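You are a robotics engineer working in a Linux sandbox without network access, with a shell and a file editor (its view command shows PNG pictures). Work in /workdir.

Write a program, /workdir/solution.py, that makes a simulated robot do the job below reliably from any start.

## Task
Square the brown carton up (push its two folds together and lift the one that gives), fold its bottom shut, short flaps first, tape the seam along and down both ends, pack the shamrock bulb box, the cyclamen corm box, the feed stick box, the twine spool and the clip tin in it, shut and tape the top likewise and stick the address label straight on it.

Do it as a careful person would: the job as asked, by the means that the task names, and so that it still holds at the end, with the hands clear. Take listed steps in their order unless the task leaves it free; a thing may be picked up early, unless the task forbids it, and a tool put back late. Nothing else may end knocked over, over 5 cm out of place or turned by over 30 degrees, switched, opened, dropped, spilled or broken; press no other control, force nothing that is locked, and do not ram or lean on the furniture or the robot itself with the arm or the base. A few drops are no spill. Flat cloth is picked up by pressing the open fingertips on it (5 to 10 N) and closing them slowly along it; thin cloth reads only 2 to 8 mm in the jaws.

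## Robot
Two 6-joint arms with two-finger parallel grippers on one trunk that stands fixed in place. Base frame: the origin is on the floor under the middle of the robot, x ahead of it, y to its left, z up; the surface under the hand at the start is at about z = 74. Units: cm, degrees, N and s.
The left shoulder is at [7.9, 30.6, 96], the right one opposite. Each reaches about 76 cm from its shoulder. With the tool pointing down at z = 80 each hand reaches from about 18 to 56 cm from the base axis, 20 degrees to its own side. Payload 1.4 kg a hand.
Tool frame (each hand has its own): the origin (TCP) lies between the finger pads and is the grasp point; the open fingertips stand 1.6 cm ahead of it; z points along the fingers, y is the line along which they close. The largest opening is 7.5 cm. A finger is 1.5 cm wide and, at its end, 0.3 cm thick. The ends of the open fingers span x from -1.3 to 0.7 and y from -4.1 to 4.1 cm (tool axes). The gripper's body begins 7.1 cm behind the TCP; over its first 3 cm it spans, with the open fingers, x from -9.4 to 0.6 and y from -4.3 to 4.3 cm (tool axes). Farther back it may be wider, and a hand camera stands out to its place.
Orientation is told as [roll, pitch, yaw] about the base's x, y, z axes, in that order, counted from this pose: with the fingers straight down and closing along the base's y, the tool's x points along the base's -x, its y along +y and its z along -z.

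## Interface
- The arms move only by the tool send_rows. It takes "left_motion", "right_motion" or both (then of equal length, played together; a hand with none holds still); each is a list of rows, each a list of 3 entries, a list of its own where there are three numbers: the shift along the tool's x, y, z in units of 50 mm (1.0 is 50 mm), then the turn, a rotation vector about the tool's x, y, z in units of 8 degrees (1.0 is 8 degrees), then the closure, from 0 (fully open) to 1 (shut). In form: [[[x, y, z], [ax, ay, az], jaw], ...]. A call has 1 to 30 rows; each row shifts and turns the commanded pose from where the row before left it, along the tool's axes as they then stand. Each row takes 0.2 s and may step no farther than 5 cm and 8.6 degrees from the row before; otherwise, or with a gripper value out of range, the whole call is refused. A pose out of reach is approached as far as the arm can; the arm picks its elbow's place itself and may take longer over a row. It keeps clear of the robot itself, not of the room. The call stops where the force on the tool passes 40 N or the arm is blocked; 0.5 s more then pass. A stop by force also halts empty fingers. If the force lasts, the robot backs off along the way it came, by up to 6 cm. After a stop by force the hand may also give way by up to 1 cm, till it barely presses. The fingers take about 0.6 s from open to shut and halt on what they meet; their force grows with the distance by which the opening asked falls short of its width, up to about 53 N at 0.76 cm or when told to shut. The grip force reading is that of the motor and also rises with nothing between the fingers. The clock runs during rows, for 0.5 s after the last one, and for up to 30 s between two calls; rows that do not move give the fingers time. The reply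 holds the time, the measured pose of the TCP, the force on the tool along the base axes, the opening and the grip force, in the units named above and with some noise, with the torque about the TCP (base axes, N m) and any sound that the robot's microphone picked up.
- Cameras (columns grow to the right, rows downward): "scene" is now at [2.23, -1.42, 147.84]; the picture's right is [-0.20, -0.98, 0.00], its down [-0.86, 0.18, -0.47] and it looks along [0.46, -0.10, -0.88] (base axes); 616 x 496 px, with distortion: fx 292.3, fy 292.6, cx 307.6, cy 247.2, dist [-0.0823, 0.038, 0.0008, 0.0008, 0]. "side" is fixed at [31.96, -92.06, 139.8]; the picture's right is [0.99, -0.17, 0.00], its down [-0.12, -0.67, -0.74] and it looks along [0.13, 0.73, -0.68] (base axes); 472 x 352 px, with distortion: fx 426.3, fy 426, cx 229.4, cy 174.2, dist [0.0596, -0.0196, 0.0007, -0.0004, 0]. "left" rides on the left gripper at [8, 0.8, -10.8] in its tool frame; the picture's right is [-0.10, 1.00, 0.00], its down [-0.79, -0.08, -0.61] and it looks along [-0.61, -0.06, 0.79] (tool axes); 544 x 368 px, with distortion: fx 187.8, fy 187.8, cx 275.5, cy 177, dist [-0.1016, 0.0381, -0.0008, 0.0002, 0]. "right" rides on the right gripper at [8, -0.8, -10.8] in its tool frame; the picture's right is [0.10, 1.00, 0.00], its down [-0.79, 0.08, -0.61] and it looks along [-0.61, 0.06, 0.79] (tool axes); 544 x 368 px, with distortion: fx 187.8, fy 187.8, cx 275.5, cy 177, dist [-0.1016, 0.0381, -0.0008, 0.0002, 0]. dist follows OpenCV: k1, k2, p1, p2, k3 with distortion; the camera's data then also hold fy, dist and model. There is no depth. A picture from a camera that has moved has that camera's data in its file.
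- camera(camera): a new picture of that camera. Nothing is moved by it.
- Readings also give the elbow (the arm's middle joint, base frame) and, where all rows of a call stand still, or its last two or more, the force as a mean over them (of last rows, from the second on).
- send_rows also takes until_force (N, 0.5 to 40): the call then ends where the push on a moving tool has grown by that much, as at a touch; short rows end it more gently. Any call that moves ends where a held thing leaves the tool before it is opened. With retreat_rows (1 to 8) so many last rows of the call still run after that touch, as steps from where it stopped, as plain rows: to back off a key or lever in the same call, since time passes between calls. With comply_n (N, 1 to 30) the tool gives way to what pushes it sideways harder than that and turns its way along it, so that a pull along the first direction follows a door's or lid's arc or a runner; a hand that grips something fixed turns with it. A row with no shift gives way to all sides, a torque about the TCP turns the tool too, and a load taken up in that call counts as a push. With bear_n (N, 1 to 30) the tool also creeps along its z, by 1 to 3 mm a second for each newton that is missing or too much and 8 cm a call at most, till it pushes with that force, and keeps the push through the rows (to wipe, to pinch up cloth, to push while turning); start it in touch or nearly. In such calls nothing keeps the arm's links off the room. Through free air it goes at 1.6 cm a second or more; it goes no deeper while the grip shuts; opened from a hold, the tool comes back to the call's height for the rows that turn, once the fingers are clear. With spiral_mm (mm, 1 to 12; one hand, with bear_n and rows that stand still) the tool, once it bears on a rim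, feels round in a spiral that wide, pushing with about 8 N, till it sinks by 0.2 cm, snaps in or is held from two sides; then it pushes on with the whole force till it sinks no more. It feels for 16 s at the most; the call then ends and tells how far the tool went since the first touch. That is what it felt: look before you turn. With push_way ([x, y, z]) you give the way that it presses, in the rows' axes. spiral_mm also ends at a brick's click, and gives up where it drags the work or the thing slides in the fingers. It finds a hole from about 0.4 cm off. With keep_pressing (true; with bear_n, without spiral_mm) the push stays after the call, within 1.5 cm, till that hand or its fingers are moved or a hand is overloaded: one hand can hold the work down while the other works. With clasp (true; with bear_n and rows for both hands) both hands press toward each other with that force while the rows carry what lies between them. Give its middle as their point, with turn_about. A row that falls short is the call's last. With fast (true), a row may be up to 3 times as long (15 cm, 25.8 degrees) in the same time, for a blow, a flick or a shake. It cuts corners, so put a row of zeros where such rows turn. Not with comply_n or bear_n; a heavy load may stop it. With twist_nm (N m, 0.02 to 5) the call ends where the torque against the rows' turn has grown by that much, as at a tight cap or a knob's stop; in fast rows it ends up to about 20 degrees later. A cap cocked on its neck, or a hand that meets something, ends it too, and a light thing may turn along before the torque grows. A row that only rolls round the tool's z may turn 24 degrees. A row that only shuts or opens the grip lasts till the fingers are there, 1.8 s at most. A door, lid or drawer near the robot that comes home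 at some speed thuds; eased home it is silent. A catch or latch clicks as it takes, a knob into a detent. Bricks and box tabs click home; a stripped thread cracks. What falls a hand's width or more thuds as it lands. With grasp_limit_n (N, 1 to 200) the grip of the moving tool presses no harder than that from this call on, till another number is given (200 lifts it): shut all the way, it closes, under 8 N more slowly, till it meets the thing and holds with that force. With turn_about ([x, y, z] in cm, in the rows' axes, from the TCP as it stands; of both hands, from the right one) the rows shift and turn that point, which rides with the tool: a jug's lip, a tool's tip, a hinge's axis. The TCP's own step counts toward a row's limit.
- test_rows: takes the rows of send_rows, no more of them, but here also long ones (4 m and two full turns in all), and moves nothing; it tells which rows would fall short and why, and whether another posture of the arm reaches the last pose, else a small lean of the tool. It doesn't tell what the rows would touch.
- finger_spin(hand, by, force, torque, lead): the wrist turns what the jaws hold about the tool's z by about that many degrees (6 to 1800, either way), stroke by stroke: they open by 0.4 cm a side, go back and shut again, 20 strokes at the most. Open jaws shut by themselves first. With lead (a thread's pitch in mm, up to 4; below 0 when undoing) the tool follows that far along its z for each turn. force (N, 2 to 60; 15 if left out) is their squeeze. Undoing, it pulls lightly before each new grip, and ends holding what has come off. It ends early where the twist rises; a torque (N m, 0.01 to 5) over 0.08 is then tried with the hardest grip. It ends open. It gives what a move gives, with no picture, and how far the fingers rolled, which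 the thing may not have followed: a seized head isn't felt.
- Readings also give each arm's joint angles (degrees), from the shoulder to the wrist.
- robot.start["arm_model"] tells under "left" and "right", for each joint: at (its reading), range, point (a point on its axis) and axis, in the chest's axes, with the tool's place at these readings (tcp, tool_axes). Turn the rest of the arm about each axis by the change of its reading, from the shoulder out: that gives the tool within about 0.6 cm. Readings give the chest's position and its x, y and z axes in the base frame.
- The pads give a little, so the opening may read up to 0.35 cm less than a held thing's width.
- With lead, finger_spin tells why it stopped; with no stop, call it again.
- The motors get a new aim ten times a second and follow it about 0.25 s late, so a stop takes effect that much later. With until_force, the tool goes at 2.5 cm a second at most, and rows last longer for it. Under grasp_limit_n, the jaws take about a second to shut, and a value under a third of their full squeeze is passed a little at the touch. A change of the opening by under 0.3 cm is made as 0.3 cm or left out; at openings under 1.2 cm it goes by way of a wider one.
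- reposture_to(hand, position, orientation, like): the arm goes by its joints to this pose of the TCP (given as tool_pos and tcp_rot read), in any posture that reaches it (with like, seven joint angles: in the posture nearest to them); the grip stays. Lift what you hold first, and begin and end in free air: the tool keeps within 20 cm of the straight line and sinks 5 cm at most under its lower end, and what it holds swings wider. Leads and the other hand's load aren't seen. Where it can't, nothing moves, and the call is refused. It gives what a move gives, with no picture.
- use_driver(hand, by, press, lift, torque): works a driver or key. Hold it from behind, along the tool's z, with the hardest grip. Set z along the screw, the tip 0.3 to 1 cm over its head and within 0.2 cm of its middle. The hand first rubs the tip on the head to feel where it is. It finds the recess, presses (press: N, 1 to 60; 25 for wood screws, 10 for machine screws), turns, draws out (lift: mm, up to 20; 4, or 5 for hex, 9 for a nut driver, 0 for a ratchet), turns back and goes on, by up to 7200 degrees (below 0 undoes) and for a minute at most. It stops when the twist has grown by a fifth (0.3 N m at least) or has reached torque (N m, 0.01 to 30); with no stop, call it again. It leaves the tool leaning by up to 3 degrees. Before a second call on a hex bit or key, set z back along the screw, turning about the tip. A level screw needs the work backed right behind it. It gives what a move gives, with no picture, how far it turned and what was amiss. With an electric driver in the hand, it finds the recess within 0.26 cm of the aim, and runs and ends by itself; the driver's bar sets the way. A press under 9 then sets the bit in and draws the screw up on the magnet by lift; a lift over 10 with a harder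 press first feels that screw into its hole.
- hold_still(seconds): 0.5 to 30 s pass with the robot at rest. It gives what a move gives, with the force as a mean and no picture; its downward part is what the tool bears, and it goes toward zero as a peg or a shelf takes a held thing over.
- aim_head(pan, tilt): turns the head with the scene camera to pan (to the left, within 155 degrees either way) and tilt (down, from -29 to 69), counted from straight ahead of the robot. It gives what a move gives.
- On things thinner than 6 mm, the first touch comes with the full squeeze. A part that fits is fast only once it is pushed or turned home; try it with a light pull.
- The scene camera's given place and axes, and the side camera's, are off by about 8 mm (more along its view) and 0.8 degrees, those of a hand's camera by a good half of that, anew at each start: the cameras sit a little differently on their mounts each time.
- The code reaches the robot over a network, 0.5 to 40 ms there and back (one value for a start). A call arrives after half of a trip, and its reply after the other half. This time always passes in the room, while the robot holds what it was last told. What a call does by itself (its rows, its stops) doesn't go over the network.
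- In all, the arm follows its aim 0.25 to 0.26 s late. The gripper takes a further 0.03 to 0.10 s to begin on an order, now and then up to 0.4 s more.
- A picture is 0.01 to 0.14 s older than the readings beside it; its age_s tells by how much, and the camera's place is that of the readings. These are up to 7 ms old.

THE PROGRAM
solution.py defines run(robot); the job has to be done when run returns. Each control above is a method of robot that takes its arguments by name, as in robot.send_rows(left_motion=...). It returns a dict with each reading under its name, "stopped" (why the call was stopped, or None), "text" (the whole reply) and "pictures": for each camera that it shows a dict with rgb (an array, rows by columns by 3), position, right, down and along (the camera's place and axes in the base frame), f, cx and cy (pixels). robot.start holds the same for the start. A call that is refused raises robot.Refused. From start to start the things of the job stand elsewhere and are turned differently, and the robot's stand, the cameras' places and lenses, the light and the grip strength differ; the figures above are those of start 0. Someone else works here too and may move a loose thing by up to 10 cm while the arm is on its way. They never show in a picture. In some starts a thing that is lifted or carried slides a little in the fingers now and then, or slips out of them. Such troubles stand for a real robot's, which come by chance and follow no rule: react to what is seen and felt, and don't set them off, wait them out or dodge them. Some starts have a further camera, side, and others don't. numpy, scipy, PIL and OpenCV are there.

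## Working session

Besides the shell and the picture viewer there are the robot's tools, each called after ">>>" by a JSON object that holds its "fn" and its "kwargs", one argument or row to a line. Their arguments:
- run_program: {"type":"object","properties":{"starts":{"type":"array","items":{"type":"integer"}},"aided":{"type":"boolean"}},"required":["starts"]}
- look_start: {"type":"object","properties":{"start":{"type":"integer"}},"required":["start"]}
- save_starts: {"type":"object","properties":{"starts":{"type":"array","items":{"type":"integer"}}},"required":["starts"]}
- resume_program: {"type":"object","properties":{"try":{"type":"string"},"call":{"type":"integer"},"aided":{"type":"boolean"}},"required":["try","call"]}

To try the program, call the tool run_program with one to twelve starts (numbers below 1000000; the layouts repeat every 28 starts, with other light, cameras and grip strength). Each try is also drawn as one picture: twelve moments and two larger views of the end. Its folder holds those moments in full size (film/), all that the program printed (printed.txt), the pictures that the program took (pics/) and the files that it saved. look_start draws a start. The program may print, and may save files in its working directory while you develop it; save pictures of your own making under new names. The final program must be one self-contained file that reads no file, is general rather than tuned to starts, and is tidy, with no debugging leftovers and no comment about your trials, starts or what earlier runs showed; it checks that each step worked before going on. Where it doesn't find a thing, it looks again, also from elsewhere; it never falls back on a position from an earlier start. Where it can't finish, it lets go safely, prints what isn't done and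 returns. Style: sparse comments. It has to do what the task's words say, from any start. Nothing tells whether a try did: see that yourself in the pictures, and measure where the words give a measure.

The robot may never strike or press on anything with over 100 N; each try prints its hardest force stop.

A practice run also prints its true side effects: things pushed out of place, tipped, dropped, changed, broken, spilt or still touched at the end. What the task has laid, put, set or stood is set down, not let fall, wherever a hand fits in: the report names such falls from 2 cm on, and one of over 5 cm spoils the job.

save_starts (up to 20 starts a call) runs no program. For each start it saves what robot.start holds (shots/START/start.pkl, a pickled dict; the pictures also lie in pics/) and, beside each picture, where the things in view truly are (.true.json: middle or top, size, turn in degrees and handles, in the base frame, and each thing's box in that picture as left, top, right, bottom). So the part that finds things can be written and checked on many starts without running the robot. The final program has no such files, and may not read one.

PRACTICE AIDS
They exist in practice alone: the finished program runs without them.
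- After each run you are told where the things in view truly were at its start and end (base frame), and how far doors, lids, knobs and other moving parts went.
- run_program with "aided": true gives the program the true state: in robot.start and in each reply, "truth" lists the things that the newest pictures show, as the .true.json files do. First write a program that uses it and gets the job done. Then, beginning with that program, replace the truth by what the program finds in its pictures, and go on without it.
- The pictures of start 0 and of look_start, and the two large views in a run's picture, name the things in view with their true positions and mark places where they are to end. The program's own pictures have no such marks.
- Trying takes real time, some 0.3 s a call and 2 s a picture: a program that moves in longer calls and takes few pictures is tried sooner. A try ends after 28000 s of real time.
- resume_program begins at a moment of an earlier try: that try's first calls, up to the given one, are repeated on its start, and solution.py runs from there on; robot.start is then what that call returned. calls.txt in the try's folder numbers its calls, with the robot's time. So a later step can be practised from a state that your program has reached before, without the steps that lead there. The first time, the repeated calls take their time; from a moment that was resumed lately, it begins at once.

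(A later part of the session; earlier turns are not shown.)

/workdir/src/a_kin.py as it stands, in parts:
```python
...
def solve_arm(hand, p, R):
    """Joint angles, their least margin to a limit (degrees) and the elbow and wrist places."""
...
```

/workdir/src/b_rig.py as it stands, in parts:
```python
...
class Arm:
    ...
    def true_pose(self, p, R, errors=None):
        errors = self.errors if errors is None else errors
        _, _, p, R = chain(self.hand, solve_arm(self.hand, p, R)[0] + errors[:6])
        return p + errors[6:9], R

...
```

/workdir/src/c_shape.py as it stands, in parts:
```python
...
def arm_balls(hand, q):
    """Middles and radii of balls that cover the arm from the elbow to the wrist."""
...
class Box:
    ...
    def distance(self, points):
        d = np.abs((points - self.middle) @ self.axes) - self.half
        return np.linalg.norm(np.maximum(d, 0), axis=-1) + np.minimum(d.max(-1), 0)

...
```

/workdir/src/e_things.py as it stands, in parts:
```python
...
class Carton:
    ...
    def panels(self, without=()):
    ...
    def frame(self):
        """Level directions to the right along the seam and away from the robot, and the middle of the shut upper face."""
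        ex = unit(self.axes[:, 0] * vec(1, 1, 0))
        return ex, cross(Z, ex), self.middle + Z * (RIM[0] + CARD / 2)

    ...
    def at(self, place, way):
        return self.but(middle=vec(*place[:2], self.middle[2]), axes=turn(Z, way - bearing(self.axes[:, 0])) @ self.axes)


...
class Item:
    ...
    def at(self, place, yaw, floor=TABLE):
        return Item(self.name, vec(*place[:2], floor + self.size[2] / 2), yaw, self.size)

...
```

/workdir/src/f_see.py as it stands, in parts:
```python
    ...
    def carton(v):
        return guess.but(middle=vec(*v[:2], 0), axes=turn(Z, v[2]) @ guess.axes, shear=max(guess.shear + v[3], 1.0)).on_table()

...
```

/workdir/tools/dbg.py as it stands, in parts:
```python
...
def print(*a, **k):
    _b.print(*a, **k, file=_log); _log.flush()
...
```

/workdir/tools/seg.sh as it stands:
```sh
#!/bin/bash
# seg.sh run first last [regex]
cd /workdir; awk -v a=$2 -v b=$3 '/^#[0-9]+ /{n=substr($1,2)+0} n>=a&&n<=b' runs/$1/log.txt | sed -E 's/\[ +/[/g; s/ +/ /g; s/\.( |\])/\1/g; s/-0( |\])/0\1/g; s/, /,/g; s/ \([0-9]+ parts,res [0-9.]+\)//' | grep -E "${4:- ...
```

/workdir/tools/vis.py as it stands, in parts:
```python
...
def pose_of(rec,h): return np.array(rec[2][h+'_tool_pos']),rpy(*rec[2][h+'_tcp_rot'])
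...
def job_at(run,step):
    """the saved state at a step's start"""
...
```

```bash
cd /workdir && cat > /tmp/t1.py <<'E'
exec(open('/workdir/tools/vis.py').read())
import re
def true_c(run,n):
    last=None
    for l in open(f'/workdir/runs/{run}/log.txt'):
        m=re.match(r'#(\d+) SEE \S+ carton \[\s*([-\d. ]+)\] way (\S+)',l)
        if m and int(m[1])<=n: last=(np.array(m[2].split(),float),float(m[3]))
    return last
for run in sorted(glob.glob('/workdir/runs/104_*')):
    run=run.split('/')[-1]
    try: J,rs=job_at(run,7)
    except IndexError: continue
    L=open(f'/workdir/runs/{run}/log.txt').read()
    out=[]
    for m in re.finditer(r'#(\d+) \d+s stow<pack \| r p\[[^]]* (7[\d.]+) *\] e\[([^]]*)\]',L):
        n=int(m[1]); mid,way=true_c(run,n); c=J.carton.at(mid,way)
        q=solve_arm('right',*pose_of(rs[n],'right'))[0]+J.rig.arms['right'].errors[:6]
        b,r=arm_balls('right',q); b=b+J.rig.arms['right'].errors[6:9]
        d=np.array([x.distance(b)-r for x in c.panels()]); i,k=np.unravel_index(d.argmin(),d.shape)
        p=J.rig.arms['right'].true_pose(*pose_of(rs[n],'right'))[0]; ex,ey,_=c.frame()
        out.append(f"#{n} s{(p-mid)@ex:.0f},{(p-mid)@ey:.0f} g{d.min():.1f}b{k} ez{float(m[3].split()[2]):.1f}"+('LEANT' if 'leant' in rs[n][2]['text'] else ''))
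    print(run[9:],mid,' | '.join(out))
E
python3 /tmp/t1.py; grep -h "leant" runs/104_*/log.txt | sed -E 's/.*#[0-9]+ //; s/[0-9]+ N/N/' | cut -c1-80 | sort | uniq -c;  for d in runs/104_*; do grep -A1 "leant" $d/log.txt | grep -v "^--" | paste - - | sed -E 's/.*(left|right) (\w+) leant[^,]*, up to ([0-9]+) N.*#([0-9]+) [0-9]+s ([a-z_<]+).*/\1 \2 \3N #\4 \5/' | tr '\n' ';' | cut -c1-330; echo " ${d##*start}"; done
```

```text
0 [ 38.9 -16.7  79.3] #301 s-1,-4 g1.7b11 ez0.2 | #312 s5,-4 g1.5b11 ez0.2 | #323 s-6,-3 g1.7b11 ez1.0 | #346 s5,3 g1.2b12 ez1.3LEANT
11 [ 39.9 -21.   79.3] #328 s-6,-4 g1.5b11 ez0.4 | #352 s5,-4 g1.4b11 ez0.4 | #376 s5,3 g1.4b12 ez0.9 | #416 s-5,3 g1.0b12 ez0.6 | #441 s-1,-3 g1.8b11 ez0.2
13 [ 40.4 -25.1  79.3] #389 s-6,-3 g2.0b11 ez0.2 | #401 s5,-3 g1.9b11 ez0.0 | #426 s-1,-3 g2.2b11 ez-0.1 | #451 s5,4 g0.4b12 ez0.8 | #489 s-5,3 g0.7b12 ez0.5
17 [ 38.7 -21.1  79.3] #290 s5,-3 g1.4b11 ez0.2 | #310 s5,4 g0.9b12 ez1.7LEANT | #334 s-1,-3 g2.2b11 ez1.5 | #359 s-6,-3 g1.9b11 ez0.5 | #390 s-5,3 g1.2b12 ez0.8
2 [ 42.2 -16.   79.3] #387 s-6,-3 g1.7b11 ez-0.0 | #416 s6,-3 g1.1b12 ez0.5 | #491 s5,4 g1.0b12 ez1.8LEANT | #517 s-5,2 g1.2b12 ez0.4 | #541 s1,-3 g2.2b11 ez1.8
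22 [ 43.1 -30.   79.3] #320 s-6,-4 g1.0b11 ez0.1 | #333 s5,-3 g1.4b11 ez0.2 | #357 s5,3 g1.1b12 ez0.9 | #381 s-6,3 g1.2b12 ez1.0LEANT | #407 s1,-3 g2.2b11 ez1.5
3 [ 41.4 -16.6  79.3] #287 s5,-3 g1.8b11 ez0.5 | #311 s-1,-3 g1.2b11 ez0.2 | #335 s5,4 g0.8b12 ez1.7LEANT | #360 s-6,2 g1.3b12 ez0.3 | #386 s-6,-3 g2.7b11 ez3.4
6 [ 40.7 -22.7  79.3] #379 s-6,-3 g1.8b11 ez0.2 | #391 s5,-3 g1.5b11 ez-0.0 | #403 s5,4 g0.7b12 ez1.5LEANT | #428 s-6,3 g1.6b12 ez1.5 | #453 s-1,-3 g2.0b12 ez0.6
7 [ 42.6 -16.8  79.3] #308 s6,-3 g2.6b11 ez0.3 | #332 s5,4 g1.0b12 ez1.8LEANT | #355 s-6,-3 g1.9b11 ez0.4 | #380 s-6,3 g1.4b12 ez0.9 | #404 s0,-3 g2.8b11 ez2.3
8 [ 38.7 -17.   79.3] #365 s-6,-3 g1.6b11 ez-0.2 | #389 s5,-4 g1.3b11 ez-0.1 | #413 s5,5 g0.8b12 ez1.7LEANT | #437 s-1,-4 g1.6b11 ez-0.3 | #461 s-6,2 g1.3b12 ez-0.0
9 [ 40.  -20.5  79.3] #297 s5,-4 g1.4b11 ez0.3 | #310 s5,4 g1.1b12 ez1.5 | #334 s-5,2 g1.5b12 ez0.6 | #359 s-0,-3 g1.5b11 ez1.4 | #384 s-6,-3 g1.7b11 ez0.4
     38  the right forearm leant on something, up to N
      1 stopped in row 8 (right hand): the arm was blocked (forearm on something outside
right forearm 14N #346 stow<pack;
 0
 11
right forearm 5N #372 carry<bring;right forearm 4N #505 fold_near<fold_flaps;right forearm 4N #506 fold_near<fold_flaps;
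 13
right forearm 5N #149 fold_near<fold_flaps;right forearm 5N #310 stow<pack;right forearm 5N #311 release<stow;right forearm 5N #312 stow<pack;right forearm 5N #405 fold_near<fold_flaps;right forearm 5N #406 fold_near<fold_flaps;right forearm 4N #407 fold_near<fold_flaps;
 17
right forearm 5N #491 stow<pack;right forearm 5N #492 release<stow;right forearm 5N #493 stow<pack;
 2
 20
right forearm 6N #154 fold_near<fold_flaps;right forearm 6N #155 fold_near<fold_flaps;right forearm 4N #381 stow<pack;right forearm 4N #382 release<stow;right forearm 8N #423 fold_near<fold_flaps;right forearm 7N #424 fold_near<fold_flaps;right forearm 5N #425 fold_near<fold_flaps;
 22
right forearm 6N #335 stow<pack;right forearm 6N #336 release<stow;right forearm 6N #337 stow<pack;
 3
right forearm 5N #229 fold_near<fold_flaps;right forearm 5N #403 stow<pack;right forearm 5N #404 release<stow;right forearm 5N #405 stow<pack;
 6
right forearm 5N #332 stow<pack;right forearm 5N #333 release<stow;right forearm 5N #334 stow<pack;right forearm 8N #419 fold_near<fold_flaps;right forearm 8N #420 fold_near<fold_flaps;right forearm 6N #421 fold_near<fold_flaps;right forearm 5N #427 go<carry;
 7
right forearm 7N #413 stow<pack;right forearm 7N #414 release<stow;right forearm 7N #415 stow<pack;
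 8
right forearm 5N #311 release<stow;
 9
```

```bash
cd /workdir && tools/seg.sh 104_start2 205 236 | cut -c1-175 | grep -v "^ carton"; echo; tools/seg.sh 104_start2 544 566 | cut -c1-165
```

```text
#205 479s hold_shut<tape_seam | r p[48.8 -19.5 94.3] e[-0.2 -0.1 -0.2] a1 F[0 0 18] o0.0
#206 SEE hold_shut<tape_seam carton [43.8 -17.8 87.7] way -46.0 shear 90 fits 0.58/0.00
#207 486s go<approach | l p[30.8 -9.4 102.4] e[-0.2 0.2 0.2] a1 F[0 1 0] o7.47
#209 494s hold_shut<tape_seam | l p[37.7 -9.6 94.6] e[1 1.6 0.3] a3 F[1 3 12] o7.47
#210 497s hold_shut<tape_seam | r p[51.7 -22.2 101.3] e[-0.1 0.1 -0.3] a6 F[-6 -1 -4] o0.0
#211 498s bear_down<hold_shut | l p[38.2 -9.6 94.5] e[0.3 0.1 0.1] a2 F[-6 6 14] o7.47
#212 SEE hold_shut<tape_seam carton [43.6 -17.8 87.7] way -45.9 shear 90 fits 0.59/0.00
#213 503s go<take_gun | r p[45.5 -59.6 86.6] e[0.2 0.1 0.1] a0 F[2 -1 0] o5.58
#214 SEE gun by right: [45 -66.5 -106.2] TRUE [44.4,-66.1,76.9] y-107.0 t0
#215 505s take_gun<tape_seam | r p[45.5 -59.8 76.8] e[0.2 0.1 0.2] a0 F[2 0 0] o5.58
#216 506s take_gun<tape_seam | r p[45.4 -59.8 76.7] e[0.1 0.1 0.1] a0 F[0 0 0] o2.19
 >> #217 stopped in row 6 (right hand): the held thing left the tool; the commanded pose is now the measured one stopped in row 6 (right hand): the held thing left the to
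#217 508s take_gun<tape_seam | r p[46.2 -60.9 83.3] e[0.9 -1 1.7] a4 F[1 0 0] o0.0
Trouble in shutting and taping the bottom: the tape gun has slipped from the right hand.
#218 509s let_go<recover | l p[38.7 -10.1 96.1] e[0 0 0] a0 F[0 0 3] o7.5 | r p[46.2 -60.9 83.3] e[0 0 0] a0 F[0 0 0] o0.0
#219 510s let_go<recover | r p[46.1 -60.4 86.8] e[-0.1 0.1 -0.5] a0 F[0 0 -2] o0.0
#220 SEE find_carton<let_go carton [44 -18.3 87.7] way -45.6 shear 90 fits 0.40/0.04 0.17/0.24 0.28/0.05
#222 520s go<rest | l p[26.5 46.2 103.1] e[0.5 0.2 1.1] a3 F[2 -1 1] o7.47
#223 526s go<rest | r p[24.1 -52.3 103 ] e[0.1 -0.3 0 ] a1 F[-1 2 -3] o0.0
#224 528s go<rest | l p[20.2 54.2 103.7] e[0.2 0.2 1.7] a3 F[0 -2 -2] o7.47
#225 530s go<rest | r p[16.8 -57.9 101.2] e[-0.2 0.1 0.2] a0 F[1 -1 0] o0.0
#226 SEE find_carton<recover carton [43.1 -17.1 87.7] way -50.9 shear 90 fits 0.69/0.02 0.22/0.23 0.30/0.19
#227 SEE gun by scene: [44.6 -66.3 -107.1] TRUE [44.2,-65.7,76.9] y-109.0 t0
#227 SEE shamrock bulb box by scene: [59.9 20.2 76 ] y-84 TRUE [59.7,20.5,76.0] y99.0 t0
#227 SEE cyclamen corm box by scene: [40.2 4.5 76 ] y1 TRUE [40.0,4.7,76.0] y-180.0 t0
#227 SEE feed stick box by scene: [50 12.2 75.2] y20 TRUE [49.9,12.4,75.2] y-160.0 t0
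#227 SEE twine spool by scene: [37.5 14.2 75.9] y0 TRUE [37.4,14.5,75.9] y-153.0 t0
#227 SEE clip tin by scene: [72.1 20.3 75.5] y1 TRUE [71.7,20.4,75.5] y-76.0 t0
#227 SEE gun by scene: [44.5 -66.3 -107.2] TRUE [44.2,-65.7,76.9] y-109.0 t0
#229 544s go<carry | l p[32 -3.2 90.8] e[-0.4 0.7 -1 ] a3 F[2 -2 -3] o4.77
#231 552s go<carry | r p[53 -30.8 92.3] e[0 -0.2 0.1] a1 F[-4 3 0] o0.0
#232 SEE carry<bring carton [43.2 -17.1 87.7] way -50.8 shear 90 fits 0.66/0.02
#233 553s carry<bring | l p[33.5 -5.4 88.1] e[-0.8 0.9 -1.3] a3 F[-1 2 2] o4.77 | r p[51.4 -28.4 89.8] e[0.1 -0.2 0 ] a0 F[3 -2 0] o0.0
#234 555s carry<bring | l p[34 -5.9 88.9] e[-0.3 0.4 -0.5] a1 F[-5 4 3] o4.77 | r p[50.7 -27.5 89.6] e[-0.6 0.7 -0.2] a2 F[5 -5 -1] o0.0
#235 557s carry<bring | l p[34.1 -5.9 89.4] e[-0.4 0.6 -1.2] a3 F[-3 4 0] o4.77 | r p[51.3 -27.3 91.2] e[-0.8 0.8 0.2] a2 F[-3 0 0] o0.0
#236 558s carry<bring | l p[34.4 -6.1 89.5] e[-0.5 0.5 -1 ] a3 F[-3 4 0] o4.77 | r p[52.1 -27.1 91.3] e[-0.7 0.8 0.3] a2 F[-1 -2 0] o0.0

#544 SEE pack<attempt carton [41.6 -15.9 79.3] way -78.6 shear 90 fits 0.64/0.00
 carton [41.7 -15.7 79.2] moved[0.1 0.2 -0.1] turned[0 0 -1] shear 89 flaps [[90,90,90,90],[-1,0,0,0]]
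=== STEP 8 folding the top short flaps at call 544 clock 1286 cpu 66
#545 1293s go<approach | l p[37.9 1.4 90.4] e[-0.3 0.7 -1.2] a3 F[2 -1 0] o0.0
#546 1298s go<approach | r p[44.6 -32.6 91.7] e[0.3 -0.1 0.1] a0 F[3 -2 0] o0.0
#547 1304s fold_short<fold_flaps | l p[39 -6.9 80.3] e[-1.1 2.1 -1.5] a4 F[-1 2 5] o0.0 | r p[42.5 -24.1 81.4] e[-0.2 -1.3 -0.5] a2 F[0 0 0] o0.0
#548 1308s fold_short<fold_flaps | l p[38.8 -4.8 89.3] e[-0.6 0.7 -1.8] a4 F[2 0 0] o0.0 | r p[43.3 -26.5 91.1] e[0.1 -0.1 0 ] a0 F[-3 3 -1] o0.0
#550 SEE fold_short<fold_flaps carton [43.5 -24.7 79.3] way -79.4 shear 90 fits 0.21/0.02 0.73/0.00
 carton [43.5 -24.5 79.2] moved[0 0.2 -0.1] turned[0 0 0] shear 89 flaps [[90,90,90,90],[-1,40,0,15]]
=== STEP 9 folding the top long flap at call 550 clock 1308 cpu 68
#551 1312s go<carry | l p[39.7 -7.4 83.7] e[-0.8 0.8 -1.4] a2 F[1 -1 1] o0.0
#552 1318s go<carry | r p[47.1 -41.5 87.7] e[1 0 3.2] a5 F[-3 4 7] o0.0
Trouble in folding the top long flap: the carton does not stand as it should.
#556 1320s let_go<recover | l p[38.8 -6.6 82.4] e[-0.8 0.8 -1.3] a2 F[1 -1 0] o0.0 | r p[47.4 -41.5 88.8] e[0.2 0 1.1] a3 F[-2 0 2] o0.0
#557 1321s let_go<recover | r p[46.9 -42.6 91.6] e[0.6 0.1 1.2] a3 F[1 0 3] o0.0
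#558 1322s let_go<recover | l p[38.8 -5.4 85.2] e[-0.6 0.8 -1.8] a3 F[1 -1 -1] o0.0
 >> #562 heard: thud
#562 1330s go<rest | r p[24.2 -52 103 ] e[0.2 0 0 ] a1 F[3 -2 1] o0.0
#564 1338s go<rest | l p[26.6 46.2 102.8] e[0.6 0.2 0.8] a3 F[-2 0 -3] o0.0
#565 1340s go<rest | l p[20.8 54.4 103.5] e[0.8 0.4 1.5] a3 F[2 3 2] o0.0
#566 1342s go<rest | r p[17.3 -58 101.1] e[0.3 0 0.1] a0 F[-2 4 -2] o0.0
```

```bash
cd /workdir; ls; wc -l src/*.py; cat exp/job.py; cat tools/mk.sh; cat src/m_job.py
```

```text
__pycache__
exp
old
pics
runs
shots
solution.py
src
start0
tools
v
   144 src/a_kin.py
   234 src/b_rig.py
    46 src/c_shape.py
   149 src/d_plan.py
   114 src/e_things.py
   361 src/f_see.py
   162 src/g_eyes.py
   263 src/h_square.py
   120 src/i_fold.py
   170 src/j_tape.py
   208 src/k_pack.py
    87 src/l_label.py
   209 src/m_job.py
  2267 total

import sys as _sys
_KINDS={c.__name__:c for c in (Box,Carton,Item,Arm)}
def _plain(o):
    if type(o).__name__ in _KINDS: return {'__kind':type(o).__name__,**{k:_plain(v) for k,v in vars(o).items()}}
    if isinstance(o,dict): return {k:_plain(v) for k,v in o.items()}
    if type(o) in (list,tuple): return type(o)(_plain(v) for v in o)
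    return o
def _live(o):
    if isinstance(o,dict) and '__kind' in o:
        x=object.__new__(_KINDS[o['__kind']]); x.__dict__.update({k:_live(v) for k,v in o.items() if k!='__kind'}); return x
    if isinstance(o,dict): return {k:_live(v) for k,v in o.items()}
    if type(o) in (list,tuple): return type(o)(_live(v) for v in o)
    return o
def save_job(job,step):
    d=dict(step=step,job={k:v for k,v in vars(job).items() if k not in('rig','room')},rig={k:v for k,v in vars(job.rig).items() if k not in('robot','last')},room={k:v for k,v in vars(job.room).items() if k!='rig'})
    _pk.dump(_plain(d),open(f'state{Proxy.me.n}.pkl','wb'))
def load_job(job):
    import os,shutil,glob
    px=Proxy.me
    have=[int(os.path.basename(f)[5:-4]) for f in glob.glob(px.source+'/state*.pkl')]
    for k in have:
        if k<px.upto: shutil.copy(f'{px.source}/state{k}.pkl','.')
    have=[k for k in have if k<=px.upto]
    if not have: return 0
    n=max(have); d=_live(_pk.load(open(f'{px.source}/state{n}.pkl','rb')))
    for rec in px.old[1:n+1]:
        _pk.dump(rec,px.out)
        if rec[0]!='camera': job.rig.last=px.unpack(rec[2])
    px.n=n; px.newest=px.unpack(px.old[n][2])
    if n==px.upto: print("======== live from",n)
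    vars(job).update({k:v for k,v in d["job"].items() if k!="cam"}); vars(job.rig).update(d['rig']); vars(job.room).update(d['room'])
    return d['step']
def _where():
    f=_sys._getframe(2); names=[]
    while f and len(names)<3:
        n=f.f_code.co_name
        if n not in('follow','must','move','travel','<dictcomp>','<listcomp>','<genexpr>','run','roll','_w') and not n.startswith('_'): names.append(n)
        f=f.f_back
    return '<'.join(names[:2])
def _spy(cls,name,after):
    old=getattr(cls,name)
    def _w(self,*a,**k):
        r=old(self,*a,**k); after(self,r,*a,**k); return r
    setattr(cls,name,_w)
def _played(rig,r,tracks,options):
    t=f"#{Proxy.me.n} {rig.last['clock']:.0f}s {_where()}"
    for h in tracks:
        p,R=rig.pose(h)
        t+=f" | {h[0]} p{p.round(1)} e{(p-tracks[h][-1][0]).round(1)} a{np.linalg.norm(rotvec(R@tracks[h][-1][1].T)):.0f} F{rig.force(h).round(0)} o{rig.opening(h)}"
    print(t)
_spy(Rig,'play',_played)
_track=track; _fits=[]
def track(*a):
    r=_track(*a); _fits.append(f'{r[1]:.2f}/{r[2]:.2f}'); return r
def _carton(job,r,*a,**k):
    print(f"#{Proxy.me.n} SEE {_where()} carton {r.middle.round(1)} way {bearing(r.axes[:,0]):.1f} shear {r.shear:.0f} fits {' '.join(_fits)}"); _fits.clear()
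    if any('carton' in t['name'] for t in Proxy.me.newest.get('truth',[])): true_carton(r)
_spy(Eyes,'see_carton',_carton)
def _tt(name):
    t=T(name); return '' if not t else f" TRUE {t.get('centre',t.get('top'))} y{t.get('yaw')} t{t.get('tilt')}"
def _item(job,r,name,cam,*a):
    i=job.items.get(name); print(f"#{Proxy.me.n} SEE {name} by {cam.name}: "+(f"{i.middle.round(1)} y{i.yaw:.0f}" if r else 'NOT FOUND')+_tt(name))
_spy(Eyes,'see_item',_item)
_spy(Eyes,'see_gun',lambda job,r,cam,*a: print(f"#{Proxy.me.n} SEE gun by {cam.name}: {job.gun.round(1) if r else 'NOT FOUND'}"+_tt('red tape gun')))
_spy(Eyes,'see_feeder',lambda job,r,cam,*a: print(f"#{Proxy.me.n} SEE feeder by {cam.name}: {job.feeder.round(1) if r else 'NOT FOUND'}"+_tt('address label')))
_fl=find_label
def find_label(cam,pinch,way,*a):
    r=_fl(cam,pinch,way,*a); print(f"#{Proxy.me.n} SEE label expected {pinch.round(1)} {way:.1f}: "+(f"{r[0].round(1)} {r[1]:.1f}" if r else 'NOT FOUND')+_tt('address label')); return r
_get=Proxy.__getattr__
def _loud(self,name):
    call=_get(self,name)
    def _c(**k):
        r=call(**k)
        if name!='camera':
            e=extra(r)
            if e or r.get('stopped'): print(f"     >> #{self.n}",r.get('stopped') or '',e[:300])
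        return r
    return _c
Proxy.__getattr__=_loud
UPTO=11
def run(robot):
    job=Job(robot); first=load_job(job) if robot.source else 0
    for i,(name,step) in enumerate(job.steps()):
        if i<first: continue
        if not job.loads: save_job(job,i)
        if i>=UPTO: break
        print(f"=== STEP {i} {name} at call {Proxy.me.n} clock {job.rig.last['clock']:.0f} cpu {_time.process_time():.0f}")
        if not job.attempt(name,step): print('=== GAVE UP',name); return
    print(f"=== DONE at call {Proxy.me.n} clock {job.rig.last['clock']:.0f}")
#!/bin/bash
# usage: mk.sh experiment.py [run_dir call]  -> solution.py = src/* + dbg + experiment (+ replay)
cd /workdir
cat src/*.py tools/devcal.py tools/dbg.py $1 > solution.py
SRC=None; N=0
if [ -n "$2" ]; then SRC="'$(ls -d /workdir/runs/$2*)'"; N=$3; fi
cat >> solution.py <<X

_run = run
def run(robot):
    try: _run(Proxy(robot, $SRC, $N))
    except Exception: print(_tb.format_exc())
X
python3 -m py_compile solution.py


PACK_WAY = -80


def zone(spot, way, s, t, length, width):
    axes = turn(Z, way)
    return Box(vec(*spot[:2], TABLE) + axes @ vec(s, t, 0), axes, (length, width, 60))


def tape_way(spot):
    """The gun has to pass the left arm, so the seam points nearly at that shoulder."""
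    return bearing(vec(*spot, 0) - shoulder("left")) + np.interp(spot[1], (-32, -24), (1, 4))


def fold_way(spot):
    """The right fingers still stand square enough to the end wall to hold the limp tube."""
    return np.interp(spot[1], (-28, -24, -19), (-93, -85, PACK_WAY))


def roll_way(spot):
    """Both hands can stand square to the end walls."""
    return -92 + 0.9 * min(spot[1] + 19, 0)


def work_zones(spot):
    return [zone(spot, way, 0, 0, 24.7, 18) for way in (fold_way(spot), tape_way(spot))]


def roll_zones(spot):
    return [zone(spot, roll_way(spot), 0, 0, 24.7, 27.6)]


def packing_zones(spot):
    return [zone(spot, PACK_WAY, 0, 0, 24.7, 18), zone(spot + vec(2, 0), roll_way(spot), 0, 0, 24.7, 18)]


class Job(Labeller):
    def __init__(self, robot):
        super().__init__(robot)
        self.zones, self.taped, self.unfound = [], set(), {}

    def prepare(self):
        self.survey()
        boxes, front = self.room.boxes, self.table[0]
        points = np.vstack([edge_points(boxes[key].corners()[[0, 2, 6, 4]], True) for key in ("feeder", "feeder label")])

        def beside_feeder(x, zones):
            return next(vec(x, y) for y in np.arange(-17, -90, -1) if min(z.distance(points).min() for z in zones((x, y))) > 3.5)

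        self.roll_spot = beside_feeder(max(44, front + 17), roll_zones)
        self.spot = beside_feeder(max(43.5, front + 10), work_zones)
        if self.spot[1] < -24:
            self.spot = beside_feeder(max(41, front + 10), work_zones)
        self.pack_spot = beside_feeder(max(41, front + 8), lambda spot: packing_zones(spot) + [zone(spot, -90, -18, 0, 13, 8)])
        self.zones = roll_zones(self.roll_spot) + work_zones(self.spot) + packing_zones(self.pack_spot)
        self.parking = self.parking_place(self.zones + [boxes["poster"]])

    def open_up(self):
        for attempt in range(8):
            if self.carton.shear > 72:
                return
            flat = self.opening_place(7 + 3 * attempt)
            foot, way = flat.wall(0)[0], bearing(flat.axes[:, 0])
            swept = swept_zones([pose[:2] for pose in self.bracing(flat, skip=("item",))[0]], 0)
            self.clear(self.zones + swept + [zone(foot, way, 8.5, 0, 40, 26)])
            if flat is self.carton:
                self.square()
            else:
                self.slide(flat)
        raise Failed("the carton does not open")

    def landing_cost(self, roll, spot):
        _, poses, opening, cost = self.clasp_plan(spot, roll_way(spot), roll, 2)
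        return cost + 0.2 * np.linalg.norm(spot - self.pack_spot) + 4 * len(self.in_the_way(swept_zones(poses["left"], opening), 0.8))

    def stand(self, stance):
        """Rolls the carton a quarter turn at a time, well away from the table's edge."""
        for _ in range(5):
            if self.carton.stance == stance:
                return
            self.bring(self.roll_spot, roll_way(self.roll_spot), 3)
            roll = max((90, -90), key=lambda a: self.carton.rolled(a).axes[:, 2] @ (Z * stance + X * 0.5))
            spot = self.roll_spot
            if self.carton.rolled(roll).stance == UPRIGHT:
                spots = [self.pack_spot + (dx, dy) for dy in (0, -5, -10) for dx in (2, 5) if self.pack_spot[1] + dy > -33]
                spot = min(spots, key=partial(self.landing_cost, roll))
            self.carry(spot, roll_way(spot), roll, 2)
        raise Failed("the carton was not turned")

    def set_up(self, stance, within=2.0):
        self.stand(stance)
        self.bring(*((self.pack_spot, PACK_WAY) if stance == UPRIGHT else (self.spot, fold_way(self.spot))), within)

    def fold_flaps(self, stance, fold):
        self.set_up(stance, 3.5)
        fold()

    def tape_seam(self, stance):
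        if stance not in self.taped:
            self.stand(stance)
            self.move_gun(self.parking)
            self.bring(self.spot, tape_way(self.spot), 1.5)
            self.hold_shut()
            if not any(self.take_gun(WORK_GRIP) for _ in range(2)):
                raise Failed("the tape gun was not at its place")
            self.tape()
            self.taped.add(stance)
            self.lay_gun(self.parking)
        self.see_carton()

    def return_gun(self):
        nearer = vec(*unit(shoulder("right")[:2] - self.home[:2]) * 1.8, 0)
        self.move_gun(self.home, *(self.home + nearer + Z * angle for angle in (0, -17, 17)))
        self.rest("right")

    def steps(self):
        def closing(end, stance, peak):
            return [(f"folding the {end} short flaps", partial(self.fold_flaps, stance, partial(self.fold_short, peak))),
                    (f"folding the {end} long flap", partial(self.fold_flaps, stance, self.fold_near)),
                    (f"shutting and taping the {end}", partial(self.tape_seam, stance))]

        return [("finding the things", self.prepare), ("squaring the carton", self.open_up),
                ("standing the carton up", partial(self.set_up, BOTTOM_UP)), *closing("bottom", BOTTOM_UP, 130),
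                ("turning the carton over", partial(self.set_up, UPRIGHT)), ("packing", self.pack), *closing("top", UPRIGHT, 126),
                ("putting the tape gun back", self.return_gun), ("sticking the label on", self.label)]

    def let_go(self):
        """Stops all pressing, sets down what is held and takes the hands away. Gives what has slipped, and where."""
        rig, lost = self.rig, {}
        for hand in HANDS:
            if self.slipped(hand):
                lost[self.loads[hand][0]] = rig.pose(hand)[0]
                self.unload(hand)
            rig.sync(hand)
        self.unfound.update(lost)
        rig.follow({hand: [()] for hand in HANDS})
        for hand in set(HANDS) - set(self.loads):
            p, R, jaw, _ = rig.goal[hand]
            if jaw == 1 and rig.opening(hand) > 0.12:
                rig.move(hand, jaw=jaw_for(rig.opening(hand) + 1.5))
                rig.move(hand, p - R[:, 2] * 4.5, step=1)
            elif p[2] < TABLE + 16:
                rig.move(hand, p + Z * 2.5 - R[:, 2] * 1.5, step=1)
        if self.carton:
            carton = self.carton
            if carton.stance and carton.stance not in self.taped:
                self.carton = carton.folded(dict(enumerate(np.minimum(carton.flaps[carton.upper], (45, 80, 45, 80)))))
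            with suppress(Failed):
                self.find_carton()
        for _, _, put_back in list(self.loads.values()):
            if put_back:
                put_back()
        self.rest(*sorted(HANDS, key=lambda hand: -rig.goal[hand][0][2]))

    def find_carton(self):
        """In whatever way it may have come to lie."""
        carton = self.carton
        if carton.limp and carton.stance == LYING:
            self.see_tube(carton, (carton.shear, 2, 25, 55, 88))
        else:
            self.see_carton(*(carton.rolled(angle) for angle in (0, 90, -90)), reach=8)

    def recover(self):
        self.let_go()
        if not self.zones:
            return
        self.rest(*HANDS, poses=ASIDE)
        self.find_carton()
        cam = self.rig.look("scene")
        self.see_gun(cam, self.gun, 15)
        for name, item in list(self.items.items()):
            if name not in self.packed and name not in self.unfound:
                self.see_item(name, cam, item.middle, 12)
        for name, place in list(self.unfound.items()):
            self.find_fallen(name, place, cam)
            del self.unfound[name]

    def find_fallen(self, name, place, cam):
        if name == "tape gun":
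            self.seek(name, self.see_gun, vec(*place[:2], 0), 30, cam)
        elif name in ITEMS:
            self.tumbled.add(name)
            inside = np.abs((place - self.carton.middle) @ self.carton.axes[:, :2]) < (LONG / 2 + 2, WIDE / 2 + 2)
            if self.carton.stance == UPRIGHT and inside.all() and not self.see_item(name, cam, place, 30):
                self.packed[name] = slots_for(self.items[name], [slot for slot in SLOTS if slot not in self.packed.values()])[0]
            else:
                self.seek(name, partial(self.see_item, name), place, 30, cam)

    def attempt(self, name, step):
        for tries in range(5):
            try:
                if tries:
                    self.recover()
                step()
                return True
            except (Failed, self.rig.robot.Refused) as trouble:
                print(f"Trouble in {name}: {trouble}.")
        with suppress(Failed, self.rig.robot.Refused):
            self.let_go()
        return False


def run(robot):
    job = Job(robot)
    steps = job.steps()
    while steps and job.attempt(*steps[0]):
        steps.pop(0)
    print("Not done: " + "; ".join(name for name, _ in steps) + "." if steps else "The parcel is packed, taped and labelled.")
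```

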